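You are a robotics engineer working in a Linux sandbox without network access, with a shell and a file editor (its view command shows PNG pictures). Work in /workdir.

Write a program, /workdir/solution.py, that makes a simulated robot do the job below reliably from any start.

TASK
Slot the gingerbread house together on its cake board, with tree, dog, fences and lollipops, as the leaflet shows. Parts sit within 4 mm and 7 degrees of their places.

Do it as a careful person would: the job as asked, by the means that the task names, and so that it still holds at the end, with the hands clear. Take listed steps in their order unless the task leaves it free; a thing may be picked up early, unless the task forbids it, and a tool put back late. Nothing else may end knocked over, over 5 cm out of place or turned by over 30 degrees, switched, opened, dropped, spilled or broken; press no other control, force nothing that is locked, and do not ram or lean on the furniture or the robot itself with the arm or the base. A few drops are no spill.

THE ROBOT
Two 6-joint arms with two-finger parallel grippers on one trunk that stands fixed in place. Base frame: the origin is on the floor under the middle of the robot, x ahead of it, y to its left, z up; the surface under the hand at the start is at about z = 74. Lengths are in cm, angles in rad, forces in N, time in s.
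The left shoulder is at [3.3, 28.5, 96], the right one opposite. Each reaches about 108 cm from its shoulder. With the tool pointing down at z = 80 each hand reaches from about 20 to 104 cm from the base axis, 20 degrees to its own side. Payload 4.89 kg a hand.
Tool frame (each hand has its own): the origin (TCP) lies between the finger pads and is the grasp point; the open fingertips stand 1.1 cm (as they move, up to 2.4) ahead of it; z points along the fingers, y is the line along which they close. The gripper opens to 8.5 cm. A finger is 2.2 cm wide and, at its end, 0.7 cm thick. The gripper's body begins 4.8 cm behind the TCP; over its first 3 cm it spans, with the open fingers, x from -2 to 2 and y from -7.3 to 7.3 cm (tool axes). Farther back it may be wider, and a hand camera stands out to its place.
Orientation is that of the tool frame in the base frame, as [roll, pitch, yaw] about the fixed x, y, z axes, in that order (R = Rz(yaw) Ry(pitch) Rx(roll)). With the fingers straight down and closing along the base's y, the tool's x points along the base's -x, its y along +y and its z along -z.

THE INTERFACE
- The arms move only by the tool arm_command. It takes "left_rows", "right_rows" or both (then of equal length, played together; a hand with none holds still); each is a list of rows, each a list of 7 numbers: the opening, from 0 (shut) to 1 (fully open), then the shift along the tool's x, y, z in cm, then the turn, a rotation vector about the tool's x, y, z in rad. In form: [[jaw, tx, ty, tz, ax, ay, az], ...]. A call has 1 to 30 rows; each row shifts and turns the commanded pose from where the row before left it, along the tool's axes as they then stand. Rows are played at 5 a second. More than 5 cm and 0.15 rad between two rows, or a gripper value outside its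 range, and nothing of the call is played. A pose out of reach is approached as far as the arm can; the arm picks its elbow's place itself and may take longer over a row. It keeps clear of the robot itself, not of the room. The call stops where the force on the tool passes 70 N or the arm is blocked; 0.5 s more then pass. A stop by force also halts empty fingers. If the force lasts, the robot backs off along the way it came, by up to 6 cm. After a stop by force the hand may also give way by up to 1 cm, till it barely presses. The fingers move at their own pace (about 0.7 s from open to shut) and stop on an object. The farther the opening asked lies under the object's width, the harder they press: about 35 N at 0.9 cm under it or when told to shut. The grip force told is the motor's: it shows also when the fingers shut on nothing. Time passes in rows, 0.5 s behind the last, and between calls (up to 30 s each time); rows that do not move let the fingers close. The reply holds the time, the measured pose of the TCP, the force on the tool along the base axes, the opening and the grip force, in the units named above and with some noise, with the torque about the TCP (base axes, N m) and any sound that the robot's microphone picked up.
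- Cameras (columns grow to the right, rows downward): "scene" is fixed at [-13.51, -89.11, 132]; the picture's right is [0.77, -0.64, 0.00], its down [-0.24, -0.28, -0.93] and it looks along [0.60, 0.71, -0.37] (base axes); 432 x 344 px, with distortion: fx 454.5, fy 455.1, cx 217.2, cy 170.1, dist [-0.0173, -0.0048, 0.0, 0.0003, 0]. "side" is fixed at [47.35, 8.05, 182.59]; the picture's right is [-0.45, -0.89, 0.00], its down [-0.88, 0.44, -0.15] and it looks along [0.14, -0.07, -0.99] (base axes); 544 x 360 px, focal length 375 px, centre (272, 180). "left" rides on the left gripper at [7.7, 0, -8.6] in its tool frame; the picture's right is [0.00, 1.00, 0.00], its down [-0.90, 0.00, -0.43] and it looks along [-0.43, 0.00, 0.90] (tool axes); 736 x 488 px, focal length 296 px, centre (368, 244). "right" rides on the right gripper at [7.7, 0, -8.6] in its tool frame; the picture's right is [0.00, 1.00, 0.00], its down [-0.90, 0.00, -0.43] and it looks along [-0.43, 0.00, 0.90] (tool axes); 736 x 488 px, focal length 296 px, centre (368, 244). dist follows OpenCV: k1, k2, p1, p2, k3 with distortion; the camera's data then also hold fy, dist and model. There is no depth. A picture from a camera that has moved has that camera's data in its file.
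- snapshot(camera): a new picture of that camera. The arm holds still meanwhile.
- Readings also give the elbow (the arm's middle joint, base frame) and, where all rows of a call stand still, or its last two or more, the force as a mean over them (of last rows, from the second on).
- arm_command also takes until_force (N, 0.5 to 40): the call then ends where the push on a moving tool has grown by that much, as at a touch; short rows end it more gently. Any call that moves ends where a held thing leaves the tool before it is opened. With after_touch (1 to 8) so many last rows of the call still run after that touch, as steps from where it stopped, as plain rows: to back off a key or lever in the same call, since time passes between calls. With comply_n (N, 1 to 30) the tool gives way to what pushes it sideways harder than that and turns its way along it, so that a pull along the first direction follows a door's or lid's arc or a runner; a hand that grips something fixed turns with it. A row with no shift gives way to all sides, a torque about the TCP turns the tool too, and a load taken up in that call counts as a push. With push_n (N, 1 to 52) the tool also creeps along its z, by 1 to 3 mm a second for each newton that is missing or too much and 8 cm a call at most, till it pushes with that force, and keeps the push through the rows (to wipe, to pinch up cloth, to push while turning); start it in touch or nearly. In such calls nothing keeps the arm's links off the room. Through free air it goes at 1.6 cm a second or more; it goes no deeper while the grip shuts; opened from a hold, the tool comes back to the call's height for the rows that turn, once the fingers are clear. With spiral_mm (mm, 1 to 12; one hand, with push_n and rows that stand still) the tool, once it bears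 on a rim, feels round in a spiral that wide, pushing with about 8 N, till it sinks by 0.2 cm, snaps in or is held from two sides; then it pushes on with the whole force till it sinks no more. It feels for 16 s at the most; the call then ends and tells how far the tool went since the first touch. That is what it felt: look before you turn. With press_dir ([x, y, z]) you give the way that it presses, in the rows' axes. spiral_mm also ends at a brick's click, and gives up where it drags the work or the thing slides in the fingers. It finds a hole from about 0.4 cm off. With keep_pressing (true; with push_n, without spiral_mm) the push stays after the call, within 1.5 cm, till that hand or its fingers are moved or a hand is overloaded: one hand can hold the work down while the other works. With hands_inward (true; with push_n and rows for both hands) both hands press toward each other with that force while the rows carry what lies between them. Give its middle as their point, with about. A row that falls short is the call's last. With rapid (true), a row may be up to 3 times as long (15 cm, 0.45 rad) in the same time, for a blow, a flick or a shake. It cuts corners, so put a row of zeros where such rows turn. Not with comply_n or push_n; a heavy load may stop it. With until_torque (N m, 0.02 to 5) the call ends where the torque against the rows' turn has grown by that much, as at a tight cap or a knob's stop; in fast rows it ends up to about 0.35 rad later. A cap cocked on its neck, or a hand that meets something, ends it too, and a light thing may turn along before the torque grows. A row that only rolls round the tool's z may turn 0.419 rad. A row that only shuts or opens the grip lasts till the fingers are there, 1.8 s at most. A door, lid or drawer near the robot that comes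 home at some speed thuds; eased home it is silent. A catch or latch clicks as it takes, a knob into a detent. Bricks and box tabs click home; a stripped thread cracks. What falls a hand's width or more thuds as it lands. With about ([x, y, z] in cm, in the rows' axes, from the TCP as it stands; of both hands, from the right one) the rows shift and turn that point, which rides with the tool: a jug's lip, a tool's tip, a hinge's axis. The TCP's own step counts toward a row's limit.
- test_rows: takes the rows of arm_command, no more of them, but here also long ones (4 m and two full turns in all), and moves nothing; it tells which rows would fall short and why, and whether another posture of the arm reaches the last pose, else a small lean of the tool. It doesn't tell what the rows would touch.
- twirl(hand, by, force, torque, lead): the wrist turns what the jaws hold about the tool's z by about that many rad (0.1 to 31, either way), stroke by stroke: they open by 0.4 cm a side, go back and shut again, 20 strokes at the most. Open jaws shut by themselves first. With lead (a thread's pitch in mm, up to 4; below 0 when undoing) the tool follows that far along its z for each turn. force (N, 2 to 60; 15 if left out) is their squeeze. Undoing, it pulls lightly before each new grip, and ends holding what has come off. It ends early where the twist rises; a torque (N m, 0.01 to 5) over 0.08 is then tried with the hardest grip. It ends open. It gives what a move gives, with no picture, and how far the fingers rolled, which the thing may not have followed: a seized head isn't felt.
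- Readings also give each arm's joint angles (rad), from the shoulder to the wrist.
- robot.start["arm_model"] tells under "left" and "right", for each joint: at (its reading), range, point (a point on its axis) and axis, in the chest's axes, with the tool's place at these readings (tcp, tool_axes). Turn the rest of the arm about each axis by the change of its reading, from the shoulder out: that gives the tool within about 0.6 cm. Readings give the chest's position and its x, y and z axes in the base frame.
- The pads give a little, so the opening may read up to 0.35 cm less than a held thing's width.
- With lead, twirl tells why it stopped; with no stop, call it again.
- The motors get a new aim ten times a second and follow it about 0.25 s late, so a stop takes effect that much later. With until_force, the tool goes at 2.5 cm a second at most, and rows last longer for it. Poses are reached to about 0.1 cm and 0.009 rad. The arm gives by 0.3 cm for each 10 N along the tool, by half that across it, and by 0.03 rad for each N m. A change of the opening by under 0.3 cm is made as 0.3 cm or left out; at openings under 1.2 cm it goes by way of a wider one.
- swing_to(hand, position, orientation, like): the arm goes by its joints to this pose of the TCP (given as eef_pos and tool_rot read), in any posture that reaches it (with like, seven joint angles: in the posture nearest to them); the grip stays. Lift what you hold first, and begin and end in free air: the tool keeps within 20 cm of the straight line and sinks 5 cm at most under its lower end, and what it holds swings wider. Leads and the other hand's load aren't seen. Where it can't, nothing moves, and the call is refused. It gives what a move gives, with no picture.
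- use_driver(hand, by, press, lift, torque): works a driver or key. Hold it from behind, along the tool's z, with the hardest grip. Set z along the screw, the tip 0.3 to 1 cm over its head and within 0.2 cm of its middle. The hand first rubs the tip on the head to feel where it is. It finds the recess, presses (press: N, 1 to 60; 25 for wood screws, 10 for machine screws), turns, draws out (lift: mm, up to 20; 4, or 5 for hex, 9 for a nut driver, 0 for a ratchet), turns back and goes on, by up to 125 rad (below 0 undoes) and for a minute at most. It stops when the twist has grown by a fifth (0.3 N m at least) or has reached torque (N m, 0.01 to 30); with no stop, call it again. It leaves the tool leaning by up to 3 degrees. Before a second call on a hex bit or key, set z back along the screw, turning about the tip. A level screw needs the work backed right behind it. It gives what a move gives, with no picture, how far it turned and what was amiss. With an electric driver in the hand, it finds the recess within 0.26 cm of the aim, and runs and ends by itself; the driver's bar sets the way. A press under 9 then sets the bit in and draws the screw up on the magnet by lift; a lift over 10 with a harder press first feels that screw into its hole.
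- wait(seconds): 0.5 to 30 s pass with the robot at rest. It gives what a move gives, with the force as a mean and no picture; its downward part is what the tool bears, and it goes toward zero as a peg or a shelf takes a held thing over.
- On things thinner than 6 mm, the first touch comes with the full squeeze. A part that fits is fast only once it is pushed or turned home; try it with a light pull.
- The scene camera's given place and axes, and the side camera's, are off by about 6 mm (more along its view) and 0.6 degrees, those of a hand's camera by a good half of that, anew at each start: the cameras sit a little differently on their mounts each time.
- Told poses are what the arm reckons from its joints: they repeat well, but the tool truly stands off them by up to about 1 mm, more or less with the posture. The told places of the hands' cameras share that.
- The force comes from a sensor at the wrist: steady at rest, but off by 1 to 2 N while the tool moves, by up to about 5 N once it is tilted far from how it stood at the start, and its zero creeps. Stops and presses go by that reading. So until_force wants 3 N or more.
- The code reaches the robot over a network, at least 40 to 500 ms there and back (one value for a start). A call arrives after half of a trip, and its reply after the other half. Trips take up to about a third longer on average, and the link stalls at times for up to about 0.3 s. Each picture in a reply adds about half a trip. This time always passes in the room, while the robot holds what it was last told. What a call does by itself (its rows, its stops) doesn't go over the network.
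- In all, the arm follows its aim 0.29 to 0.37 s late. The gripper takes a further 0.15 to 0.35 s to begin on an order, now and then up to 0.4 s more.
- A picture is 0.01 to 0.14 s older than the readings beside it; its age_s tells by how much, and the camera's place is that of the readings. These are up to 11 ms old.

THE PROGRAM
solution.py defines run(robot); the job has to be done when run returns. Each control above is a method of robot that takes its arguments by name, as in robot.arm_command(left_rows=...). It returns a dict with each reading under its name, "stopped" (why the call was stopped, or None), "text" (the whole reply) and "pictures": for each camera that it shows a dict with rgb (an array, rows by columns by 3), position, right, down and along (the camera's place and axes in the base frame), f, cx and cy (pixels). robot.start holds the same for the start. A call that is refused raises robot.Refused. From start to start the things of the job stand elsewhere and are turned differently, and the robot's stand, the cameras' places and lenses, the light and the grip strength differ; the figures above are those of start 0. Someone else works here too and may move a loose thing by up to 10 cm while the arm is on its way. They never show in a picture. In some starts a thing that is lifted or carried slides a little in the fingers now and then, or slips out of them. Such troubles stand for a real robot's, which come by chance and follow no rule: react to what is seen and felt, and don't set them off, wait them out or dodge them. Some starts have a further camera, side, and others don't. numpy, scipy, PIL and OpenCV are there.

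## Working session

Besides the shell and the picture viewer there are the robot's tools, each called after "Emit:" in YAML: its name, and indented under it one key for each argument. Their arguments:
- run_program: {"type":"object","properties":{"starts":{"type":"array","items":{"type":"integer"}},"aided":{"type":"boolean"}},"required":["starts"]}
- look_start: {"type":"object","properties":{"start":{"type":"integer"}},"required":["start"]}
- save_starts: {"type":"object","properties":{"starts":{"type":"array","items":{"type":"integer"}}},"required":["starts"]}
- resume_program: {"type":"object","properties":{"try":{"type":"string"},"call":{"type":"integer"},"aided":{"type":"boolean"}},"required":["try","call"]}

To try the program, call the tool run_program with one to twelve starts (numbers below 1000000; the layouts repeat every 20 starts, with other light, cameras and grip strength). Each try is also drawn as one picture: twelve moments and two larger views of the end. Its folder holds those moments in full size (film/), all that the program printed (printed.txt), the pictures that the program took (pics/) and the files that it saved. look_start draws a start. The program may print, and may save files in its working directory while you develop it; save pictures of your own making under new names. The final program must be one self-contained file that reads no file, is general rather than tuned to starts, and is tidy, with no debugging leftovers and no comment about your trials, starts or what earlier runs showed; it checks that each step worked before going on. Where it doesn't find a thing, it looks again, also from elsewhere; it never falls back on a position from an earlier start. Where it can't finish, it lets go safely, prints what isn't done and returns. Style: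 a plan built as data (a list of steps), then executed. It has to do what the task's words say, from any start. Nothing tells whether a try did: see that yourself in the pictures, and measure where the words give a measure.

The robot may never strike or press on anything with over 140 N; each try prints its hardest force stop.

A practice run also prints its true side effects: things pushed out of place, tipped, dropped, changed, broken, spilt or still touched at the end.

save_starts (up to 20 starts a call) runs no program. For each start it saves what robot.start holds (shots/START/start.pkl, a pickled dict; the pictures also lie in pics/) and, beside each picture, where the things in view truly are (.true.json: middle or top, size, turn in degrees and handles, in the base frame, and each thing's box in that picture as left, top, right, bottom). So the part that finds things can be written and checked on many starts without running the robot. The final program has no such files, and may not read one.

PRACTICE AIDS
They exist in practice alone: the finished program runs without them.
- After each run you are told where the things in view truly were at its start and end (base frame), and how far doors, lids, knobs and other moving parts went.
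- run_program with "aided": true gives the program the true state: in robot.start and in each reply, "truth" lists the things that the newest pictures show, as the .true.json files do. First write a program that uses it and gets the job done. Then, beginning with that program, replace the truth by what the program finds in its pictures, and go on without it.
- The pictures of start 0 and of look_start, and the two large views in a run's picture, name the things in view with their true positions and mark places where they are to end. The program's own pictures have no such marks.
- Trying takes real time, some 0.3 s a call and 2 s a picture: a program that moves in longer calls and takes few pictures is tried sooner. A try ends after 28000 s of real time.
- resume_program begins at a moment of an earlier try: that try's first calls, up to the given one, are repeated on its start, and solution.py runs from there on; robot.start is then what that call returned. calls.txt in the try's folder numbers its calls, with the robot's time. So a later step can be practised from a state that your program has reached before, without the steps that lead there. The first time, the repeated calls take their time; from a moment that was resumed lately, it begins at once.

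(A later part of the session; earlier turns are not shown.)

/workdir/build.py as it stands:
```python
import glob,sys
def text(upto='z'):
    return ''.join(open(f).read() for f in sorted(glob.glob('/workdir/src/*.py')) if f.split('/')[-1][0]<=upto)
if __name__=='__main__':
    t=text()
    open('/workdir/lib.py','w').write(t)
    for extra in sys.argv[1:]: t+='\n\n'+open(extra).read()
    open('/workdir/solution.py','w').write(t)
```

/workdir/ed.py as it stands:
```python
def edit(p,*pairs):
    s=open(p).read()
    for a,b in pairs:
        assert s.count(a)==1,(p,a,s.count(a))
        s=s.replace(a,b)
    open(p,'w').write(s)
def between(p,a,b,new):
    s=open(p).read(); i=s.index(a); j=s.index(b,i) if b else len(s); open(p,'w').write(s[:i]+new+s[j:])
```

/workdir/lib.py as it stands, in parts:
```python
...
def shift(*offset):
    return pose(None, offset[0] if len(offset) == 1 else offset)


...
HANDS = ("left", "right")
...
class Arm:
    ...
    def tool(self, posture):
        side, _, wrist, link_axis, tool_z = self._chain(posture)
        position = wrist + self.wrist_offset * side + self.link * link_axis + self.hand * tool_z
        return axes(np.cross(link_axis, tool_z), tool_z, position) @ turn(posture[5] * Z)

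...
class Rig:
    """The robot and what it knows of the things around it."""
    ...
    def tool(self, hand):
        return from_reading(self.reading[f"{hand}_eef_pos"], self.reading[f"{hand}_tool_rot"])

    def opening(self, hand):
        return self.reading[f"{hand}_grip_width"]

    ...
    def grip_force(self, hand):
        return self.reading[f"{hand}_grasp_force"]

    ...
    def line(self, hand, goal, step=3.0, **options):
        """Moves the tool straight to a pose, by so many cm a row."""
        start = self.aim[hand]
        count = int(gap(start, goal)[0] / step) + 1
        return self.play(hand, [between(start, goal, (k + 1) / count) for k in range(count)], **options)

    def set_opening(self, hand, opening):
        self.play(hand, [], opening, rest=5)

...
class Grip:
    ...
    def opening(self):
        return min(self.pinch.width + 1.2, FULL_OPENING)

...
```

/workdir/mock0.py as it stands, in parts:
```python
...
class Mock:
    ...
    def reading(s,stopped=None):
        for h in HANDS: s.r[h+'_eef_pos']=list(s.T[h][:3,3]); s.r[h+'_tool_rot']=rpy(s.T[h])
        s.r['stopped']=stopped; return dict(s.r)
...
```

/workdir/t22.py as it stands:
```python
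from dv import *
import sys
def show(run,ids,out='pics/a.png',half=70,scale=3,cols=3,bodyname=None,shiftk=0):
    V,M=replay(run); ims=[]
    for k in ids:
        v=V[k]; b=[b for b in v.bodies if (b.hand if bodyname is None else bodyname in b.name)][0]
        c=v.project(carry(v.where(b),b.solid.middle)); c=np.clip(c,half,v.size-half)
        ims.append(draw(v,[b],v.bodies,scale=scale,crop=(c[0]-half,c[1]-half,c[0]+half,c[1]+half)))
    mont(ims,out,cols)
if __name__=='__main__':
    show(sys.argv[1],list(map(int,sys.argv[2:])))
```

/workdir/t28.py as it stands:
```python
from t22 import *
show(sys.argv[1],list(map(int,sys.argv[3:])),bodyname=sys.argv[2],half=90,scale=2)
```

```bash
cd /workdir; ls -d runs/02[1-3]*; for d in runs/02[1-3]*; do echo == $d; cut -c1-230 $d/printed.txt | head -42; done
```

```text
runs/021_start12
runs/021_start15
runs/022_start15
runs/022_start4
runs/023_start15
== runs/021_start12
0 door g l 0.6 0.68/2.6 (0.1) 0.68/4.2 (0.0) 0.68/5.2 (0.0)
1 window l 0.58 0.68/5.6 (0.1) 0.68/5.6 (0.1) 0.68/6.0 (0.1)
2 wall l 0.56 0.68/5.6 (0.0) 0.68/5.8 (0.2) 0.68/6.1 (0.1)
3 wall l 0.54 0.68/5.0 (0.1) 0.68/6.1 (0.0) 0.68/6.6 (0.0)
4 forked r 0.52 0.48/34.7 (0.0) 0.6/0.1 (0.1) 0.6/0.0 (0.0)
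5 pointe r 0.5 0.48/34.7 (0.1) 0.6/0.0 (0.1) 0.6/0.1 (0.0)
6 dog r 0.45 0.4/37.2 (0.0) 0.43/6.1 (0.0) 0.43/6.9 (0.1)
fence skip list index out of range
fence skip list index out of range
9 roof p l 1.78 1.96/9.5 (0.1) 1.96/8.3 (0.1) 1.96/9.7 (0.0)
10 roof p r 1.7 1.96/13.2 (0.1) 1.96/11.7 (0.0) 1.96/10.7 (0.1)
red lollipop skip list index out of range
12 yellow r 2.8 2.81/0.1 (0.0) 2.83/0.0 (0.1) 2.83/0.7 (0.0)
13 pepper r 1.15 1.32/10.3 (0.0) 1.32/6.1 (0.0) 1.32/10.4 (0.1)
== runs/021_start15
0 door g l 0.6 0.66/2.1 (0.1) 0.66/2.2 (0.0) 0.66/2.5 (0.1)
1 window l 0.58 0.66/2.0 (0.0) 0.66/2.2 (0.0) 0.66/1.5 (0.0)
2 wall r 0.56 0.66/2.6 (0.0) 0.62/16.5 (0.1) 0.62/16.8 (0.0)
3 wall l 0.54 0.66/2.1 (0.0) 0.66/3.3 (0.1) 0.66/2.0 (0.0)
4 forked r 0.52 0.66/5.0 (0.0) 0.66/3.0 (0.1) 0.62/17.7 (0.1)
5 pointe r 0.5 0.66/4.9 (0.0) 0.62/17.3 (0.0) 0.66/4.4 (0.1)
6 dog r 0.45 0.62/17.2 (0.1) 0.66/4.9 (0.1) 0.62/17.5 (0.1)
7 fence r 0.3 0.66/9.0 (0.0) 0.62/19.1 (0.1) 0.66/9.0 (0.0)
8 fence r 0 0.59/19.7 (0.0) 0.59/20.4 (0.0) 0.59/20.5 (0.0)
9 roof p l 1.78 1.99/5.4 (0.0) 1.99/4.1 (0.1) 1.99/5.1 (0.0)
10 roof p r 1.7 1.95/6.5 (0.0) 1.95/6.7 (0.1) 1.95/6.6 (0.0)
11 red lo r 2.86 2.96/1.5 (0.1) 2.96/1.9 (0.0) 2.96/2.5 (0.1)
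12 yellow r 2.8 3.08/0.6 (0.3) 2.92/2.2 (0.1) 2.92/2.2 (0.1)
13 pepper r 1.15 1.36/3.7 (0.1) 1.36/4.3 (0.0) 1.36/4.4 (0.1)
== runs/022_start15
2 wall 1.9 0.62 |0: 2 3 2 2 |0.12: 3 2 1 2 |0.25: 2 13 14 14 |0.4: 3 4 4 12
2 wall 1.9 0.65 |0: 2 14 1 2 |0.12: 3 2 3 1 |0.25: 3 14 3 2 |0.4: 4 4 10 3
4 forked 1.9 0.62 |0: 2 2 2 2 |0.12: 2 2 2 2 |0.25: 2 14 13 14 |0.4: 14 12 13 12
4 forked 1.9 0.65 |0: 14 0 1 2 |0.12: 3 2 2 1 |0.25: 3 2 14 13 |0.4: 12 12 13 13
5 pointe 1.9 0.62 |0: 3 2 2 2 |0.12: 3 1 2 2 |0.25: 3 16 15 15 |0.4: 14 14 14 14
5 pointe 1.9 0.65 |0: 1 1 1 2 |0.12: 2 1 2 1 |0.25: 3 0 3 0 |0.4: 3 3 4 15
6 dog 1.9 0.62 |0: 1 2 2 2 |0.12: 3 2 2 2 |0.25: 2 2 2 2 |0.4: 3 2 2 3
6 dog 1.9 0.65 |0: 4 2 3 3 |0.12: 2 2 2 3 |0.25: 2 2 2 2 |0.4: 11 14 2 2
7 fence 1.9 0.62 |0: 2 2 2 2 |0.12: 2 3 2 3 |0.25: 3 3 2 3 |0.4: 3 2 2 2
7 fence 1.9 0.65 |0: 2 3 3 3 |0.12: 3 14 2 3 |0.25: 2 12 2 2 |0.4: 2 2 2 2
8 fence 1.9 0.62 |0: 0 2 3 2 |0.12: 2 2 3 3 |0.25: 3 3 2 3 |0.4: 3 2 3 2
8 fence 1.9 0.65 |0: 2 2 3 2 |0.12: 13 1 2 2 |0.25: 12 1 2 2 |0.4: 2 2 2 2
door gable 0.62:0.66/1.4 0:0.62/20.6 0.62:0.66/1.7
roof panel 1.82:1.99/5.4 1.3:1.91/15.6 1.82:1.99/2.9
roof panel 1.82:1.99/4.5 0:1.91/20.9 1.82:1.99/3.3
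red lollipop 2.9:2.96/1.2 2.5:2.85/7.7 2.9:2.96/0.6
yellow lollipop 2.9:2.96/0.3 0:2.73/21.0 2.9:2.92/0.8
peppermint stick skip list index out of range
== runs/022_start4
2 wall 1.9 0.62 |0: 1 2 4 5 |0.12: 6 6 6 6 |0.25: 6 6 6 6 |0.4: 6 6 6 6
2 wall 1.9 0.65 |0: 30 2 0 0 |0.12: 1 1 1 2 |0.25: 2 1 2 0 |0.4: 29 4 2 30
4 forked 1.9 0.62 |0: 0 2 4 5 |0.12: 5 5 6 6 |0.25: 6 6 6 6 |0.4: 6 5 6 6
4 forked 1.9 0.65 |0: 28 1 0 0 |0.12: 0 0 0 0 |0.25: 2 0 1 1 |0.4: 31 2 31 1
5 pointe 1.9 0.62 |0: 2 4 5 6 |0.12: 6 6 6 5 |0.25: 6 6 6 6 |0.4: 6 6 4 4
5 pointe 1.9 0.65 |0: 2 3 5 0 |0.12: 1 3 4 0 |0.25: 1 3 4 5 |0.4: 5 5 5 4
6 dog 1.9 0.62 |0: 4 6 0 2 |0.12: 4 5 29 0 |0.25: 0 0 0 0 |0.4: 1 1 33 0
6 dog 1.9 0.65 |0: 0 0 0 0 |0.12: 0 0 0 0 |0.25: 0 0 0 0 |0.4: 1 1 32 1
7 fence 1.9 0.62 |0: 2 4 0 2 |0.12: 4 30 2 1 |0.25: 3 1 0 0 |0.4: 34 1 1 1
7 fence 1.9 0.65 |0: 1 0 0 2 |0.12: 0 0 0 1 |0.25: 1 1 1 0 |0.4: 1 1 28 1
8 fence 1.9 0.62 |0: 0 1 4 0 |0.12: 1 4 1 0 |0.25: 0 1 0 1 |0.4: 0 0 1 0
8 fence 1.9 0.65 |0: 0 0 0 0 |0.12: 0 0 0 0 |0.25: 0 0 1 1 |0.4: 0 0 1 1
door gable 0.62:0.68/3.9 0:0.48/40.9 0.62:0.6/0.0
roof panel 1.82:2.0/5.6 1.3:1.93/24.3 1.82:2.0/5.8
roof panel 1.82:2.0/4.8 0:1.44/42.6 1.82:1.8/0.1
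red lollipop 2.9:2.96/0.6 2.5:2.84/11.2 2.9:2.96/0.7
yellow lollipop 2.9:2.96/1.5 0:1.44/43.5 2.9:2.92/0.1
peppermint stick 1.22:1.24/0.0 0:0.76/42.4 1.22:1.24/0.0
== runs/023_start15
left shut 0.0 17.3
right shut 0.0 17.1
2 wall (0.62,) 2(0.7) 3(0.82) 3 3 3 3 3 3
2 wall (0.9, 0.62) 0>14(0.62) 0>4(0.74) 0>2 0>3 0>3 0>11 0>4 0>15
2 wall (1.25, 0.62) 0>3(0.82) 0>14(0.62) 0>3 0>2 0>3 0>15 0>4 0>14
2 wall (0.8, 0.62) 1>10(0.62) 1>11(0.62) 0>10 1>10 1>10 1>21 2>10 1>9
2 wall (0.95, 0.62, 'ramp') 11(0.62) 3(0.82) 16 4 3 4 3 4
2 wall (1.6, 1.28, 0.95, 0.62, 'ramp') 3(0.7) 2(0.74) 15 12 10 4 16 13
4 forked (0.62,) 13(0.62) 11(0.66) 12 10 12 11 13 11
4 forked (0.9, 0.62) 1>13(0.62) 1>2(0.7) 1>3 0>13 2>13 1>9 0>14 1>9
4 forked (1.25, 0.62) 0>11(0.66) 0>12(0.66) 0>12 1>12 0>12 0>11 1>12 0>12
4 forked (0.8, 0.62) 1>3(0.74) 3>2(0.9) 2>1 9>2 1>11 0>3 2>11 1>14
4 forked (0.95, 0.62, 'ramp') 3(0.66) 3(0.7) 3 0 3 14 2 9
4 forked (1.6, 1.28, 0.95, 0.62, 'ramp') 3(0.74) 3(0.7) 2 3 3 2 13 12
5 pointe (0.62,) 15(0.62) 14(0.66) 14 15 15 15 14 15
5 pointe (0.9, 0.62) 0>4(0.7) 0>16(0.62) 0>14 0>5 0>1 0>15 0>4 0>16
5 pointe (1.25, 0.62) 0>14(0.62) 0>14(0.62) 0>14 0>14 0>14 0>14 0>15 0>15
5 pointe (0.8, 0.62) 0>4(0.7) 0>1(0.7) 0>16 0>14 0>14 0>4 0>1 0>2
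5 pointe (0.95, 0.62, 'ramp') 16(0.62) 14(0.62) 14 4 3 14 4 3
5 pointe (1.6, 1.28, 0.95, 0.62, 'ramp') 15(0.66) 3(0.7) 2 2 2 4 15 14
```

```bash
cd /workdir; grep -a -E "carry_out|grasp|pinch|-> width|cmd|TROUBLE| chain" runs/024_start7/trace.txt | awk '/carry_out pepp/{c=1} /carry_out forked/{c=0} /carry_out yellow/{c=1} c' | cut -c1-190; grep -a -A2 "is_seated" runs/024_start7/trace.txt | grep -a -- '->' | tail -16 | cut -c1-100
```

```text
[385] carry_out peppermint stick t=996 cpu=132
[389]  chain  r/0:w1.4:0.2+1.2 r/0:w1.4:0.0+2.0 cpu 5.8
[392]  grasp peppermint stick right
[395]   cmd right {} pos [ 62.62 -30.16  76.77] F [-0.6 -0.2  0.5] w 1.36 | stopped in row 5 (right hand): the held thing left the tool; | 
[395]   pinch True tries 1 err before [ 0.07 -0.04 -0.07][-0.  0.2 0. ] moved [0.  0.01 0.01][0. 0. 0.] dF [ 0.   0.  -0.3]
[395]   -> width 1.36 grip 3.9 [-0.6 -0.2  0.5]
[396]  cmd right {} pos [ 62.6  -30.13  79.19] F [-0.9  0.1 -0.1] w 2.11 | stopped in row 6 (right hand): the held thing left the tool; | 
[398]  chain  r:w1.4:0.0+0.0 r/0:w1.4:0.0+2.0 cpu 3.9
[410]    TROUBLE the peppermint stick can't be made out in the fingers
[410]   TROUBLE the peppermint stick can't be made out in the fingers
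[429]  chain  l/15:w1.4:0.6+1.3 l/15:w1.4:0.5+1.6 cpu 5.8
[431]  grasp peppermint stick left
[444]   pinch True tries 6 err before [ 0.01 0.08 -0.05][-0. -0.2 0.2] moved [-0.  0.  -0.01][ 0. -0. 0.] dF [ 0.2  0.1 -0.2]
[444]   -> width 1.21 grip 2.3 [-1.1 -0.2 -1.5]
[445]  chain  l:w1.4:0.0+0.0 l/15:w1.4:0.5+1.6 cpu 3.2
[1259] carry_out yellow lollipop t=3381 cpu=306
[1264]  chain  r/24:w3.0:0.5+1.9 r/25:w3.0:0.5+1.9 r/45:w3.0:1.5+1.9 r/45:w3.0:1.5+0.0 cpu 20.0
[1266]  grasp yellow lollipop right
[1269]   cmd right {} pos [ 95.89 -17.    76.71] F [-0.6  2.  -0.4] w 2.84 | stopped in row 5 (right hand): the held thing left the tool; | 
[1273]   pinch True tries 3 err before [ 0.02 -0.05 0.03][-0.  0.1 -0. ] moved [-0.02 0.01 -0.03][ 0. -0.  0.1] dF [ 0.2  0.  -0.4]
[1273]   -> width 2.84 grip 2.3 [-0.4  2.  -0.8]
[1275]  chain  r:w3.0:0.0+0.0 r/25:w3.0:0.5+1.9 r/45:w3.0:1.5+1.9 r/45:w3.0:1.5+0.0 cpu 9.4
[1288]  chain  r/44:w3.0:1.5+1.9 r/45:w3.0:1.5+0.0 cpu 0.4
[1294]  chain  r/44:w3.0:2.0+1.9 r/48:w3.0:2.1+0.0 cpu 3.5
[1296]  grasp yellow lollipop right
[1309]   pinch True tries 6 err before [0.09 0.02 0.03][-0.2 -0.1 0.1] moved [-0.  0.01 -0. ][-0. 0. 0.] dF [-0.1 -0.4 -0.1]
[1309]   -> width 2.84 grip 1.9 [-1.1  2.6  1. ]
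[1310]  chain  r:w3.0:0.0+0.0 r/48:w3.0:2.1+0.0 cpu 0.2
[1369]  chain  r/6:w3.0:0.1+0.0 r/0:w3.0:0.0+0.0 cpu 0.3
[1374]  grasp yellow lollipop right
[1387]   pinch True tries 6 err before [-0.03 0.08 0.03][ 0.  0.1 -0.2] moved [-0.  -0.01 -0. ][ 0.1 0. -0.1] dF [0.2 0.  0.3]
[1387]   -> width 2.79 grip 2.0 [-0.1  2.3  1.3]
[1388]  chain  r:w3.0:0.0+0.0 r/0:w3.0:0.0+0.0 cpu 0.2
[1444]   -> True vs truth [0.   0.09 0.01] tilt 0
[1444]   -> True vs truth [0.1  0.13 0.02] tilt 0
[1444]   -> None vs truth [0.1  0.06 0.01] tilt 1
[1449]   -> True vs truth [0.08 0.   0.02] tilt 1
[1449]   -> True vs truth [0.09 0.   0.04] tilt 0
[1449]   -> True vs truth [ 0.   -0.06  0.06] tilt 0
[1449]   -> True vs truth [ 0.   -0.16  0.06] tilt 0
[1449]   -> True vs truth [0.05 0.02 0.  ] tilt 0
[1449]   -> True vs truth [-0.    0.02 -0.  ] tilt 0
[1449]   -> True vs truth [0.08 0.02 0.01] tilt 0
[1449]   -> True vs truth [0.15 0.04 0.06] tilt 35
[1449]   -> True vs truth [ 0.11 -0.05  0.08] tilt 35
[1449]   -> False vs truth [ 0.11 -0.07  0.03] tilt 0
[1453]   -> True vs truth [ 0.13  0.01 -0.01] tilt 0
[1453]   -> True vs truth [ 0.08  0.01 -0.03] tilt 0
[1453]   -> True vs truth [0.09 0.07 0.11] tilt 6
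```

```bash
cd /workdir; grep -a -A30 "^\[809\]   lower red" runs/024_start7/trace.txt | cut -c1-150; grep -a -A8 -E "^\[(945|982)\]   gauge" runs/024_start7/trace.txt | cut -c1-150; grep -a -B2 -A2 -E "^\[(862|1028|1031)\]  is_seated" runs/024_start7/trace.txt | cut -c1-150
```

```text
[809]   lower red lollipop
    -0.02 -0.00  1.57 rot [0.08 0.03 0.05] F [-0.3  0.4 -0.3] g 2.2
    -0.01  0.00  1.24 rot [0.08 0.03 0.05] F [0.2 0.5 0.3] g 1.4
    -0.02  0.02  0.95 rot [0.08 0.03 0.05] F [-0.  -0.7  0.6] g 1.7
    -0.03 -0.00  0.62 rot [0.08 0.03 0.05] F [-0.3  0.   0.5] g 1.7
    -0.01 -0.00  0.31 rot [0.08 0.03 0.05] F [-0.2 -0.3  0.1] g 2.2
    -0.03  0.02  0.03 rot [0.08 0.03 0.05] F [ 0.3 -0.6  0.7] g 2.2
    -0.01 -0.00 -0.22 rot [ 0.03  0.03 -0.01] F [ 0.3 -0.3  2.1] g 2.5
[821]   gauge red lollipop
[821]    fit [163, 164] red lollipop 33/76=0.43 [-0.02 -0.43 -0. ][-3.4 0.3 0.1]
[821]    fit [163, 164] red lollipop 41/84=0.49 [ 0.03 0.53 -0.05][ 1.5 -0.3 -0.1]
[821]    fit [163, 164] red lollipop 56/103=0.54 [-0.  -0.76 -0.32][-1.8 0.1 0.1]
[821]    fit [163, 164] red lollipop 36/81=0.44 [ 0.01 -0.64 -0.12][ 2.7 -0.1 -0.1]
[821]    fit [163, 164] red lollipop 55/101=0.54 [-0.01 0.22 -0.33][-4.1 0.2 0.2]
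[821]    fit [163, 164] red lollipop 35/80=0.44 [ 0.07 -0.11 -0.43][ 1.1 -0.8 -0.1]
[821]    fit [163, 164] red lollipop 32/80=0.40 [ 0.05 -0.4 -0.16][-5.9 -0.6 0.1]
[821]    fit [163, 164] red lollipop 52/103=0.50 [ 0.01 -1.71 0.19][-11.2  0.1  0.3]
[821]    fit [163, 164] red lollipop 17/70=0.24 [-0.05 -0.7  0.41][-0.4 0.6 0. ]
[821]    fit [163, 164] red lollipop 33/78=0.42 [ 0.05 0.17 -0.47][-4.7 -0.6 0. ]
[821]    fit [163, 164] red lollipop 59/85=0.69 [-0.06 -0.43 -0.06][-1.9 0.8 0.2]
[821]    fit [163, 164] red lollipop 42/84=0.50 [0.  0.97 0.37][ 5.6 0. -0.2]
[821]    fit [163, 164] red lollipop 61/86=0.71 [-0.08 -0.82 -0.8 ][-1.1 0.8 0.2]
[821]    fit [163, 164] red lollipop 41/80=0.51 [-0.06 -1.16 0.06][-1.4 0.6 0.1]
[821]    fit [163, 164] red lollipop 41/95=0.43 [-0.05 0.22 0.16][-3.7 0.6 0.1]
[821]    fit [163, 164] red lollipop 25/80=0.31 [ 0.06 -0.15 -0.28][ 1.3 -0.6 -0. ]
[821]    fit [163, 164] red lollipop 19/72=0.26 [ 0.06 0.13 -0.56][ 2.1 -0.6 -0. ]
[821]    fit [163, 164] red lollipop 15/79=0.19 [-0.  -0.44 -0.51][ 5.7 0. -0. ]
[821]    fit [163, 164] red lollipop 13/82=0.16 [-1.01 -0.82 0.43][ 0.2 9.5 -0.3]
[821]    fit [163, 164] red lollipop 21/79=0.27 [ 0.04 0.52 -1.04][ 4.1 -0.7 -0.2]
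[821]    fit [163, 164] red lollipop 50/81=0.62 [-0.08 0.67 -0.39][ 8.5 0.9 -0. ]
[821]    fit [163, 164] red lollipop 35/91=0.38 [-0.17 -0.51 -0.02][-3.8 1.6 0. ]
[945]   gauge red lollipop
[945]    fit [194, 195] red lollipop 52/95=0.55 [0.04 0.84 0.01][ 5.9 -0.2 -0. ]
[945]    fit [194, 195] red lollipop 25/72=0.35 [-0.68 2.67 1.05][26.  6.3 0.2]
[945]    fit [194, 195] red lollipop 52/97=0.54 [ 0.03 0.83 -0.81][ 6.4 -0.2 -0. ]
[945]    fit [194, 195] red lollipop 41/69=0.59 [0.12 3.01 0.16][23.1 -1.1 -0.2]
[945]    fit [194, 195] red lollipop 51/95=0.54 [ 0.05 0.12 -0.19][ 5.7 -0.4 0. ]
[945]    fit [194, 195] red lollipop 47/95=0.49 [ 0.04 2.03 -0.03][14.8 -0.3 -0.1]
[945]    fit [194, 195] red lollipop 38/87=0.44 [0.08 2.27 0.34][14.4 -0.8 0.1]
[945]    fit [194, 195] red lollipop 46/97=0.47 [ 0.04 2.13 -0.56][17.3 -0.3 -0. ]
--
[982]   gauge red lollipop
[982]    fit [202, 203] red lollipop 35/65=0.54 [ 0.18 -0.66 -0.01][-5.2 -1.5 0.1]
[982]    fit [202, 203] red lollipop 19/49=0.39 [ 0.74 -1.79 0.02][-10.6 -7.  0.3]
[982]    fit [202, 203] red lollipop 21/78=0.27 [-0.01 -0.27 -0.44][-2.5 0.4 -0.1]
[982]    fit [202, 203] red lollipop 38/59=0.64 [ 0.25 0.58 -0.28][ 3.7 -2.2 0. ]
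[982]    fit [202, 203] red lollipop 27/75=0.36 [ 0.13 -2.15 0.24][-16.9 -1.  -0.3]
[982]    fit [202, 203] red lollipop 40/63=0.63 [ 0.43 -0.3 -0.17][-2.1 -3.9 0. ]
[982]    fit [202, 203] red lollipop 22/52=0.42 [ 0.98 -1.84 0.05][-10.7 -9.5  0. ]
[982]    fit [202, 203] red lollipop 23/85=0.27 [ 0.46 -0.5 -0.25][-8.1 -4.4 0. ]
[858]   -> True
[862]  fit [174, 175] cake board 369/389=0.95 [ 0.03 -0.02 0.02][-0. -0. 0.]
[862]  is_seated red lollipop
[862]   fit [174, 175] red lollipop 71/118=0.60 [ 0.12 -0.14 0.01][-1.2 -5.5 -0.8]
[862]   -> False vs truth [0.02 0.36 0.01] tilt 6
--
[1022]   -> True
[1028]  fit [211, 212] cake board 300/313=0.96 [-0.08 -0.06 -0.02][0. 0. 0.]
[1028]  is_seated red lollipop
[1028]   fit [211, 212] red lollipop 78/119=0.66 [ 0.01 0.19 -0.04][ 0.9 0.5 10. ]
[1028]   -> False vs truth [-0.03  0.1   0.02] tilt 0
[1031]  fit [211, 212, 213] cake board 433/454=0.95 [-0.01 0.  -0.02][-0. 0. 0.]
[1031]  is_seated red lollipop
[1031]   fit [211, 212, 213] red lollipop 125/178=0.70 [-0.02 -0.05 -0.05][-1.3 1.5 14.2]
[1031]   -> False vs truth [-0.03  0.1   0.01] tilt 0
```

```bash
cd /workdir; python3 t28.py 024_start7 "red l" 163 164 194 195 211 212
```

```text
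(no output)
```

View /workdir/pics/a.png

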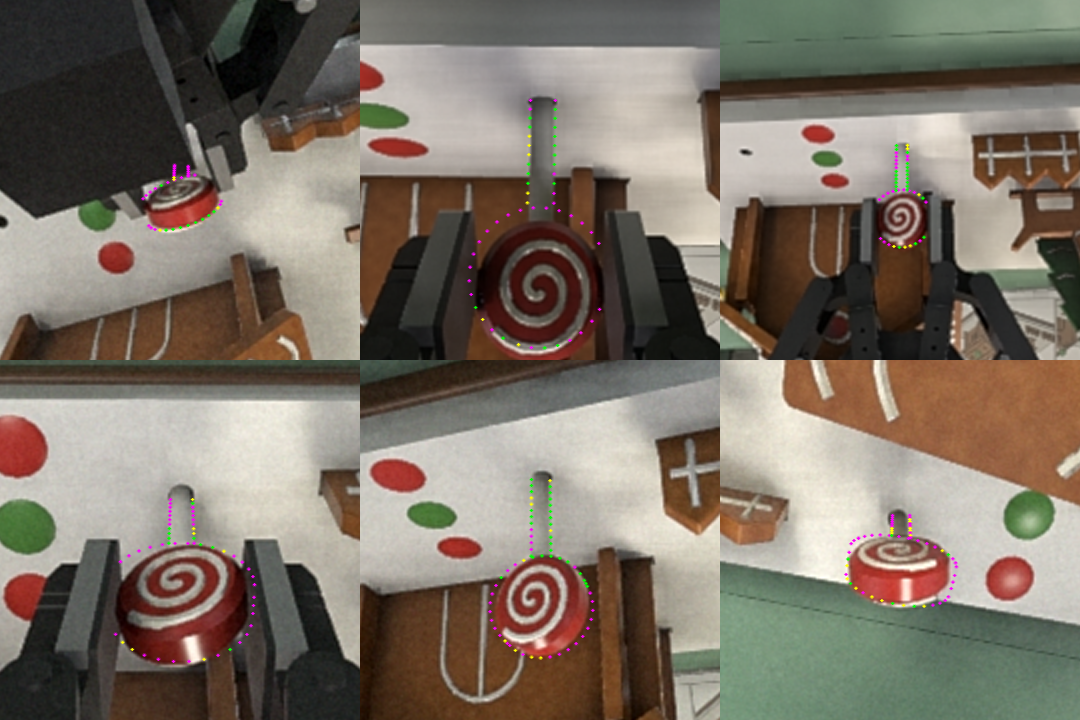

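```bash
cd /workdir; cat > exp7.py <<'EOF'
def run(robot):
    r=Rig(robot); h='right'; T=r.aim[h]; W=3.0
    def pin(o):
        r.set_opening(h,o); s=f"{r.opening(h)}/{r.grip_force(h)}"+('!' if r.reading['stopped'] else ''); return s,r.grip_force(h)
    def remeasure():
        w=W
        for k in range(30):
            r.set_opening(h,w+1.2); s,f=pin(w-.1)
            if f>1.5: return w
            w-=.04
        return w
    print('first',pin(2.9)[0])
    for gapo in (1.2,.4):
      for under in (.1,.15,.2):
        out=[]
        for y in (0,.08,.2):
            out.append(f'|{y}:')
            for n in range(4):
                r.set_opening(h,W+gapo+(y*2 if gapo<1 else 0)); r.line(h,T@shift(0,y*(-1)**n,0),rest=3); s,f=pin(W-under); out.append(s)
                if '!' in s or f>9 or (f<.8 and under>.12):
                    W=remeasure(); out.append(f'W={W:.2f}')
        print(gapo,under,*out,flush=True)
    r.set_opening(h,W+1.2)
EOF
python3 build.py exp7.py
```

```text
(no output)
```

Emit:
resume_program:
  try: "024_start7"
  call: 774
  aided: true

```text
start 7: the program crashed; ended at 2086 s after 0 calls; force stops 0; side effects: none; picture: runs/025_start7/film.png
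truly, at the start (base frame, cm): cake board middle [75.5, 6.7, 75.3], turned -89.0 degrees; window gable middle [89.6, 41.4, 81.1], turned -74.0 degrees; door gable middle [84.8, 40.0, 81.1], turned -74.0 degrees; gingerbread wall middle [75.1, 37.3, 78.0], turned -74.0 degrees; gingerbread wall middle [79.9, 38.7, 78.0], turned -74.0 degrees; roof panel middle [58.7, 39.7, 75.3], turned -126.0 degrees; roof panel middle [56.5, -17.5, 75.3], turned -105.0 degrees; peppermint stick middle [62.6, -30.1, 74.7], turned -3.0 degrees; forked tree half middle [79.5, -16.6, 78.7], turned -90.0 degrees; pointed tree half middle [79.5, -24.4, 79.2], turned -90.0 degrees; gingerbread dog middle [75.5, -20.3, 77.8], turned -90.0 degrees; gingerbread fence middle [71.5, -16.6, 76.7], turned -90.0 degrees; gingerbread fence middle [71.5, -24.4, 76.7], turned -90.0 degrees; red lollipop middle [92.4, -29.6, 74.5], turned -132.0 degrees; yellow lollipop middle [94.0, -17.6, 74.5], turned 111.0 degrees; biscuit rack middle [75.5, -20.5, 75.0], turned -90.0 degrees
truly, at the end (base frame, cm): cake board middle [75.5, 6.7, 75.3], turned -89.0 degrees; window gable middle [82.4, 0.7, 81.8], turned -89.0 degrees; door gable middle [74.5, 0.6, 81.8], turned -89.0 degrees; gingerbread wall middle [78.3, 6.3, 80.1], turned 1.0 degrees; gingerbread wall middle [78.5, -4.9, 80.1], turned 1.0 degrees; roof panel middle [78.3, 5.1, 86.9], turned -89.0 degrees; roof panel middle [78.4, -3.7, 86.9], turned -89.0 degrees; peppermint stick middle [78.4, 0.7, 89.2], turned 91.0 degrees; forked tree half middle [80.6, 17.3, 79.4], turned 91.0 degrees; pointed tree half middle [80.6, 17.4, 81.3], turned -179.0 degrees; gingerbread dog middle [73.2, 14.3, 78.6], turned -88.0 degrees; gingerbread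 fence middle [67.3, 11.5, 77.5], turned -90.0 degrees; gingerbread fence middle [67.1, 18.3, 77.5], turned -88.0 degrees; red lollipop middle [92.4, -29.6, 74.5], turned -132.0 degrees; yellow lollipop middle [94.0, -17.6, 74.5], turned 111.0 degrees; biscuit rack middle [75.5, -20.5, 75.0], turned -90.0 degrees
Traceback (most recent call last):
  File "solution.py", line 2359, in run
    r=Rig(robot); h='right'; T=r.aim[h]; W=3.0
  File "solution.py", line 896, in __init__
    self.nominal = {hand: inverse(self.tool(hand)) @ self._camera(robot.start["pictures"][hand]) for hand in HANDS}
                                                                  ~~~~~~~~~~~~~~~~~~~~~~~^^^^^^
KeyError: 'left'
```

```bash
cd /workdir; python3 - <<'EOF'
from ed import *
edit('exp7.py',("    r=Rig(robot); h=","    r=Rig.__new__(Rig); r.robot=robot; r.reading=robot.start; r.aim={h:r.tool(h) for h in HANDS}; r.order={h:r.opening(h) for h in HANDS}\n    h="),("pin(2.9)[0]","pin(2.8)[0]"))
EOF
python3 build.py exp7.py
```

```text
(no output)
```

Emit:
resume_program:
  try: "024_start7"
  call: 774
  aided: true

```text
start 7: the program ran to its end; ended at 3070 s after 460 calls; force stops 0; side effects: gingerhouse lolly broken; picture: runs/026_start7/film.png
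truly, at the start (base frame, cm): cake board middle [75.5, 6.7, 75.3], turned -89.0 degrees; window gable middle [89.6, 41.4, 81.1], turned -74.0 degrees; door gable middle [84.8, 40.0, 81.1], turned -74.0 degrees; gingerbread wall middle [75.1, 37.3, 78.0], turned -74.0 degrees; gingerbread wall middle [79.9, 38.7, 78.0], turned -74.0 degrees; roof panel middle [58.7, 39.7, 75.3], turned -126.0 degrees; roof panel middle [56.5, -17.5, 75.3], turned -105.0 degrees; peppermint stick middle [62.6, -30.1, 74.7], turned -3.0 degrees; forked tree half middle [79.5, -16.6, 78.7], turned -90.0 degrees; pointed tree half middle [79.5, -24.4, 79.2], turned -90.0 degrees; gingerbread dog middle [75.5, -20.3, 77.8], turned -90.0 degrees; gingerbread fence middle [71.5, -16.6, 76.7], turned -90.0 degrees; gingerbread fence middle [71.5, -24.4, 76.7], turned -90.0 degrees; red lollipop middle [92.4, -29.6, 74.5], turned -132.0 degrees; yellow lollipop middle [94.0, -17.6, 74.5], turned 111.0 degrees; biscuit rack middle [75.5, -20.5, 75.0], turned -90.0 degrees
truly, at the end (base frame, cm): cake board middle [75.5, 6.7, 75.3], turned -89.0 degrees; window gable middle [82.4, 0.7, 81.8], turned -89.0 degrees; door gable middle [74.5, 0.6, 81.8], turned -89.0 degrees; gingerbread wall middle [78.3, 6.3, 80.1], turned 1.0 degrees; roof panel middle [78.3, 5.1, 86.9], turned -89.0 degrees; roof panel middle [78.4, -3.7, 86.9], turned -89.0 degrees; peppermint stick middle [78.4, 0.7, 89.2], turned 91.0 degrees; forked tree half middle [80.6, 17.3, 79.4], turned 91.0 degrees; pointed tree half middle [80.6, 17.4, 81.3], turned -179.0 degrees; gingerbread dog middle [73.2, 14.3, 78.6], turned -88.0 degrees; gingerbread fence middle [67.3, 11.5, 77.5], turned -90.0 degrees; gingerbread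 fence middle [67.1, 18.3, 77.5], turned -88.0 degrees; red lollipop middle [94.0, -30.9, 74.5], turned -134.0 degrees; yellow lollipop middle [94.0, -17.6, 74.5], turned 111.0 degrees; biscuit rack middle [75.5, -20.5, 75.0], turned -90.0 degrees; biscuit rack middle [82.4, 39.4, 75.0], turned -74.0 degrees
first 2.79/0.1!
1.2 0.1 |0: 2.93/0.1 2.93/0.1 2.93/0.0 2.93/0.1 |0.08: 2.93/0.0 2.93/0.2 2.93/0.1 2.93/0.0 |0.2: 2.93/0.0 2.93/0.1 2.93/0.1 2.93/0.1
1.2 0.15 |0: 2.93/0.0 W=2.72 2.68/3.0 2.68/3.9 2.68/3.1 |0.08: 2.68/3.5 2.68/4.1 2.64/2.9 2.64/2.0! W=2.64 |0.2: 2.55/1.9! W=2.60 2.53/1.6 2.49/0.0 W=1.40 1.23/0.1 W=0.24
1.2 0.2 |0: 0.0/28.2 W=0.24 0.0/28.0 W=0.24 0.0/28.4 W=0.24 0.0/28.4 W=0.24 |0.08: 0.0/28.0 W=0.24 0.0/28.1 W=0.24 0.0/28.8 W=0.24 0.0/28.4 W=0.24 |0.2: 0.0/27.9 W=0.24 0.0/28.5 W=0.24 0.0/28.9 W=0.24 0.0/27.9 W=0.24
0.4 0.1 |0: 0.0/28.3 W=0.24 0.0/28.2 W=0.24 0.0/27.8 W=0.24 0.0/28.2 W=0.24 |0.08: 0.0/28.4 W=0.24 0.0/28.5 W=0.24 0.0/28.0 W=0.24 0.0/27.9 W=0.24 |0.2: 0.0/28.2 W=0.24 0.0/28.3 W=0.24 0.0/27.9 W=0.24 0.0/27.8 W=0.24
0.4 0.15 |0: 0.0/29.0 W=0.24 0.0/28.1 W=0.24 0.0/28.4 W=0.24 0.0/28.2 W=0.24 |0.08: 0.0/27.9 W=0.24 0.0/28.6 W=0.24 0.0/28.5 W=0.24 0.0/28.1 W=0.24 |0.2: 0.0/27.9 W=0.24 0.0/28.3 W=0.24 0.0/27.7 W=0.24 0.0/28.0 W=0.24
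0.4 0.2 |0: 0.0/28.1 W=0.24 0.0/28.0 W=0.24 0.0/28.3 W=0.24 0.0/28.0 W=0.24 |0.08: 0.0/27.7 W=0.24 0.0/28.0 W=0.24 0.0/28.5 W=0.24 0.0/27.9 W=0.24 |0.2: 0.0/27.7 W=0.24 0.0/28.0 W=0.24 0.0/28.4 W=0.24 0.0/28.1 W=0.24
```

```bash
cd /workdir; cat > exp7.py <<'EOF'
def run(robot):
    r=Rig.__new__(Rig); r.robot=robot; r.reading=robot.start; r.aim={h:r.tool(h) for h in HANDS}; r.order={h:r.opening(h) for h in HANDS}
    h='right'; T=r.aim[h]; W=3.0; dents=0
    def pin(o):
        r.set_opening(h,o); s=f"{r.opening(h)}/{r.grip_force(h)}"+('!' if r.reading['stopped'] else ''); return s,r.grip_force(h)
    def remeasure():
        w=W
        for k in range(8):
            r.set_opening(h,w+.5); s,f=pin(w-.1)
            if f>1.0: return w
            w-=.04
        return w
    for pre,gapo,under in ((0.0,.5,.2),(0.0,1.2,.2),(None,1.2,.1),(None,1.2,.15)):
        out=[]
        for y in (0,.1,.25):
            out.append(f'|{y}:')
            for n in range(5):
                if n or y or out[1:] or gapo>1: r.set_opening(h,W+1.2); r.line(h,T@shift(0,y*(-1)**n,0),rest=3)
                if pre is not None: out.append('('+pin(W+pre)[0]+')'); r.set_opening(h,W+gapo)
                s,f=pin(W-under); out.append(s)
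                if '!' in s or f>9 or (f<.8 and under>.12):
                    W=remeasure(); out.append(f'W={W:.2f}'); dents+=1
                if dents>2: break
            if dents>2: break
        print(pre,gapo,under,*out,flush=True)
        if dents>2: break
    r.set_opening(h,W+1.2)
EOF
python3 build.py exp7.py
```

```text
(no output)
```

Emit:
resume_program:
  try: "024_start7"
  call: 774
  aided: true

```text
start 7: the program ran to its end; ended at 2188 s after 48 calls; force stops 0; side effects: gingerhouse lolly broken; picture: runs/027_start7/film.png
truly, at the start (base frame, cm): cake board middle [75.5, 6.7, 75.3], turned -89.0 degrees; window gable middle [89.6, 41.4, 81.1], turned -74.0 degrees; door gable middle [84.8, 40.0, 81.1], turned -74.0 degrees; gingerbread wall middle [75.1, 37.3, 78.0], turned -74.0 degrees; gingerbread wall middle [79.9, 38.7, 78.0], turned -74.0 degrees; roof panel middle [58.7, 39.7, 75.3], turned -126.0 degrees; roof panel middle [56.5, -17.5, 75.3], turned -105.0 degrees; peppermint stick middle [62.6, -30.1, 74.7], turned -3.0 degrees; forked tree half middle [79.5, -16.6, 78.7], turned -90.0 degrees; pointed tree half middle [79.5, -24.4, 79.2], turned -90.0 degrees; gingerbread dog middle [75.5, -20.3, 77.8], turned -90.0 degrees; gingerbread fence middle [71.5, -16.6, 76.7], turned -90.0 degrees; gingerbread fence middle [71.5, -24.4, 76.7], turned -90.0 degrees; red lollipop middle [92.4, -29.6, 74.5], turned -132.0 degrees; yellow lollipop middle [94.0, -17.6, 74.5], turned 111.0 degrees; biscuit rack middle [75.5, -20.5, 75.0], turned -90.0 degrees
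truly, at the end (base frame, cm): cake board middle [75.5, 6.7, 75.3], turned -89.0 degrees; window gable middle [82.4, 0.7, 81.8], turned -89.0 degrees; door gable middle [74.5, 0.6, 81.8], turned -89.0 degrees; gingerbread wall middle [78.3, 6.3, 80.1], turned 1.0 degrees; roof panel middle [78.3, 5.1, 86.9], turned -89.0 degrees; roof panel middle [78.4, -3.7, 86.9], turned -89.0 degrees; peppermint stick middle [78.4, 0.7, 89.2], turned 91.0 degrees; forked tree half middle [80.6, 17.3, 79.4], turned 91.0 degrees; pointed tree half middle [80.6, 17.4, 81.3], turned -179.0 degrees; gingerbread dog middle [73.2, 14.3, 78.6], turned -88.0 degrees; gingerbread fence middle [67.3, 11.5, 77.5], turned -90.0 degrees; gingerbread fence middle [67.1, 18.3, 77.5], turned -88.0 degrees; red lollipop middle [92.4, -29.6, 74.5], turned -133.0 degrees; yellow lollipop middle [94.0, -17.6, 74.5], turned 111.0 degrees; biscuit rack middle [75.5, -20.5, 75.0], turned -90.0 degrees; biscuit rack middle [82.4, 39.4, 75.0], turned -74.0 degrees
0.0 0.5 0.2 |0: (2.99/0.1) 2.88/5.8 (3.04/0.0) 2.88/5.3 (3.04/0.1) 2.79/0.0! W=2.84 (2.84/0.1) 2.73/0.8! W=2.72 (2.75/0.0) 2.64/1.5! W=2.64
```

```bash
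cd /workdir; cat > exp7.py <<'EOF'
def run(robot):
    r=Rig.__new__(Rig); r.robot=robot; r.reading=robot.start; r.aim={h:r.tool(h) for h in HANDS}; r.order={h:r.opening(h) for h in HANDS}
    h='right'; T=r.aim[h]; W=3.0; dents=0
    def pin(o):
        r.set_opening(h,o); s=f"{r.opening(h)}/{r.grip_force(h)}"+('!' if r.reading['stopped'] else ''); return s,r.grip_force(h)
    for o in (2.96,2.93,2.9,2.88,2.86,2.84,2.82):
        out=[]
        for y in (0,0,.1,.1,.2,.2,.3,.3,0,0,0,0):
            T2=T@shift(0,y*(-1)**len(out),0)
            s,f=pin(o); out.append(s)
            if '!' in s: dents+=1; break
            r.set_opening(h,W+1.2); r.line(h,T2,rest=3)
        print(o,*out,flush=True)
        if dents: break
    r.set_opening(h,W+1.2)
EOF
python3 build.py exp7.py
```

```text
(no output)
```

Emit:
resume_program:
  try: "024_start7"
  call: 774

```text
start 7: the program ran to its end; ended at 2600 s after 253 calls; force stops 0; side effects: none; picture: runs/028_start7/film.png
truly, at the start (base frame, cm): cake board middle [75.5, 6.7, 75.3], turned -89.0 degrees; window gable middle [89.6, 41.4, 81.1], turned -74.0 degrees; door gable middle [84.8, 40.0, 81.1], turned -74.0 degrees; gingerbread wall middle [75.1, 37.3, 78.0], turned -74.0 degrees; gingerbread wall middle [79.9, 38.7, 78.0], turned -74.0 degrees; roof panel middle [58.7, 39.7, 75.3], turned -126.0 degrees; roof panel middle [56.5, -17.5, 75.3], turned -105.0 degrees; peppermint stick middle [62.6, -30.1, 74.7], turned -3.0 degrees; forked tree half middle [79.5, -16.6, 78.7], turned -90.0 degrees; pointed tree half middle [79.5, -24.4, 79.2], turned -90.0 degrees; gingerbread dog middle [75.5, -20.3, 77.8], turned -90.0 degrees; gingerbread fence middle [71.5, -16.6, 76.7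], turned -90.0 degrees; gingerbread fence middle [71.5, -24.4, 76.7], turned -90.0 degrees; red lollipop middle [92.4, -29.6, 74.5], turned -132.0 degrees; yellow lollipop middle [94.0, -17.6, 74.5], turned 111.0 degrees; biscuit rack middle [75.5, -20.5, 75.0], turned -90.0 degrees
truly, at the end (base frame, cm): cake board middle [75.5, 6.7, 75.3], turned -89.0 degrees; window gable middle [82.4, 0.7, 81.8], turned -89.0 degrees; door gable middle [74.5, 0.6, 81.8], turned -89.0 degrees; gingerbread wall middle [78.3, 6.3, 80.1], turned 1.0 degrees; roof panel middle [78.3, 5.1, 86.9], turned -89.0 degrees; roof panel middle [78.4, -3.7, 86.9], turned -89.0 degrees; peppermint stick middle [78.4, 0.7, 89.2], turned 91.0 degrees; forked tree half middle [80.6, 17.3, 79.4], turned 91.0 degrees; pointed tree half middle [80.6, 17.4, 81.3], turned -179.0 degrees; gingerbread dog middle [73.2, 14.3, 78.6], turned -88.0 degrees; gingerbread fence middle [67.3, 11.5, 77.5], turned -90.0 degrees; gingerbread fence middle [67.1, 18.3, 77.5], turned -88.0 degrees; red lollipop middle [93.5, -30.4, 74.5], turned -133.0 degrees; yellow lollipop middle [94.0, -17.6, 74.5], turned 111.0 degrees; biscuit rack middle [75.5, -20.5, 75.0], turned -90.0 degrees; biscuit rack middle [82.4, 39.4, 75.0], turned -74.0 degrees
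2.96 2.99/0.1 2.99/0.1 2.99/0.1 2.99/0.0 2.99/0.0 2.99/0.1 2.99/0.0 2.99/0.1 2.99/0.0 2.99/0.1 2.99/0.0 2.99/0.1
2.93 2.93/0.0 2.93/0.0 2.93/0.1 2.93/0.0 2.93/0.1 2.93/0.0 2.93/0.2 2.93/0.0 2.93/0.1 2.93/0.1 2.93/0.1 2.93/0.1
2.9 2.93/0.0 2.93/0.2 2.93/0.0 2.93/0.1 2.93/0.1 2.93/0.1 2.93/0.1 2.93/0.2 2.93/0.0 2.93/0.2 2.93/0.0 2.93/0.1
2.88 2.93/0.1 2.93/0.1 2.93/0.1 2.93/0.1 2.93/0.0 2.93/0.1 2.93/0.0 2.93/0.1 2.93/0.0 2.93/0.0 2.93/0.0 2.93/0.2
2.86 2.79/0.1 2.79/0.0 2.79/0.1 2.79/0.2 2.79/0.0 2.79/0.1 2.79/0.0 2.79/0.1 2.79/0.0 2.79/0.0 2.79/0.1 2.79/0.1
2.84 2.79/0.0 2.79/0.0 2.79/0.1 2.79/0.1 2.79/0.0 2.79/0.0 2.79/0.0 2.79/0.1 2.79/0.0 2.79/0.0 2.79/0.0 2.79/0.0
2.82 2.79/0.0 2.79/0.0 2.79/0.0 2.79/0.0 2.79/0.1 2.79/0.1 2.79/0.1 2.79/0.1 2.79/0.0 2.79/0.0 2.79/0.1 2.79/0.0
```

```bash
cd /workdir; cat > exp7.py <<'EOF'
def run(robot):
    r=Rig.__new__(Rig); r.robot=robot; r.reading=robot.start; r.aim={h:r.tool(h) for h in HANDS}; r.order={h:r.opening(h) for h in HANDS}
    h='right'; T=r.aim[h]; W=3.0; dents=0
    def pin(o,h=h):
        r.set_opening(h,o); s=f"{r.opening(h)}/{r.grip_force(h)}"+('!' if r.reading['stopped'] else ''); return s,r.grip_force(h)
    for o in (2.9,2.88,2.86,2.84,2.82,2.8):
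        out=[]
        for g in (4.2,4.2,4.15,4.1,4.05,4.0,3.6,3.55,3.5,4.2):
            r.set_opening(h,g); s,f=pin(o); out.append(s)
            if '!' in s: dents+=1; break
        print(o,*out,flush=True)
        if dents: break
    r.set_opening(h,W+1.2)
    for o0 in (2.8,.58):
      for g in (1.3,1.25):
        out=[]
        for k in range(9):
            r.set_opening('left',o0+g); out.append(f"{o0+.02*k:.2f}>"+pin(o0+.02*k,'left')[0].split('/')[0])
        print('free',g,*out)
EOF
python3 build.py exp7.py
```

```text
(no output)
```

Emit:
resume_program:
  try: "024_start7"
  call: 774

```text
start 7: the program ran to its end; ended at 2346 s after 117 calls; force stops 0; side effects: none; picture: runs/029_start7/film.png
truly, at the start (base frame, cm): cake board middle [75.5, 6.7, 75.3], turned -89.0 degrees; window gable middle [89.6, 41.4, 81.1], turned -74.0 degrees; door gable middle [84.8, 40.0, 81.1], turned -74.0 degrees; gingerbread wall middle [75.1, 37.3, 78.0], turned -74.0 degrees; gingerbread wall middle [79.9, 38.7, 78.0], turned -74.0 degrees; roof panel middle [58.7, 39.7, 75.3], turned -126.0 degrees; roof panel middle [56.5, -17.5, 75.3], turned -105.0 degrees; peppermint stick middle [62.6, -30.1, 74.7], turned -3.0 degrees; forked tree half middle [79.5, -16.6, 78.7], turned -90.0 degrees; pointed tree half middle [79.5, -24.4, 79.2], turned -90.0 degrees; gingerbread dog middle [75.5, -20.3, 77.8], turned -90.0 degrees; gingerbread fence middle [71.5, -16.6, 76.7], turned -90.0 degrees; gingerbread fence middle [71.5, -24.4, 76.7], turned -90.0 degrees; red lollipop middle [92.4, -29.6, 74.5], turned -132.0 degrees; yellow lollipop middle [94.0, -17.6, 74.5], turned 111.0 degrees; biscuit rack middle [75.5, -20.5, 75.0],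 turned -90.0 degrees
truly, at the end (base frame, cm): cake board middle [75.5, 6.7, 75.3], turned -89.0 degrees; window gable middle [82.4, 0.7, 81.8], turned -89.0 degrees; door gable middle [74.5, 0.6, 81.8], turned -89.0 degrees; gingerbread wall middle [78.3, 6.3, 80.1], turned 1.0 degrees; roof panel middle [78.3, 5.1, 86.9], turned -89.0 degrees; roof panel middle [78.4, -3.7, 86.9], turned -89.0 degrees; peppermint stick middle [78.4, 0.7, 89.2], turned 91.0 degrees; forked tree half middle [80.6, 17.3, 79.4], turned 91.0 degrees; pointed tree half middle [80.6, 17.4, 81.3], turned -179.0 degrees; gingerbread dog middle [73.2, 14.3, 78.6], turned -88.0 degrees; gingerbread fence middle [67.3, 11.5, 77.5], turned -90.0 degrees; gingerbread fence middle [67.1, 18.3, 77.5], turned -88.0 degrees; red lollipop middle [92.5, -29.6, 74.5], turned -132.0 degrees; yellow lollipop middle [94.0, -17.6, 74.5], turned 111.0 degrees; biscuit rack middle [75.5, -20.5, 75.0], turned -90.0 degrees; biscuit rack middle [82.4, 39.4, 75.0], turned -74.0 degrees
2.9 2.97/1.0 2.97/1.2 2.97/2.0 2.97/0.7 2.97/0.5 2.97/1.4 2.97/1.0 2.97/0.1 2.97/1.6 2.97/1.5
2.88 2.97/2.6 2.97/1.1 2.97/2.8 2.97/1.3 2.97/2.6 2.97/0.9 2.97/2.3 2.97/0.9 2.97/2.0 2.97/1.0
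2.86 2.97/2.2 2.84/0.1!
free 1.3 2.80>2.84 2.82>2.84 2.84>2.84 2.86>2.84 2.88>2.93 2.90>2.93 2.92>2.93 2.94>2.93 2.96>2.93
free 1.25 2.80>2.84 2.82>2.84 2.84>2.84 2.86>2.84 2.88>2.93 2.90>2.93 2.92>2.93 2.94>2.93 2.96>2.93
free 1.3 0.58>0.64 0.60>0.53 0.62>0.64 0.64>0.73 0.66>0.64 0.68>0.73 0.70>0.59 0.72>0.64 0.74>0.68
free 1.25 0.58>0.55 0.60>0.55 0.62>0.68 0.64>0.59 0.66>0.59 0.68>0.59 0.70>0.64 0.72>0.68 0.74>0.77
```

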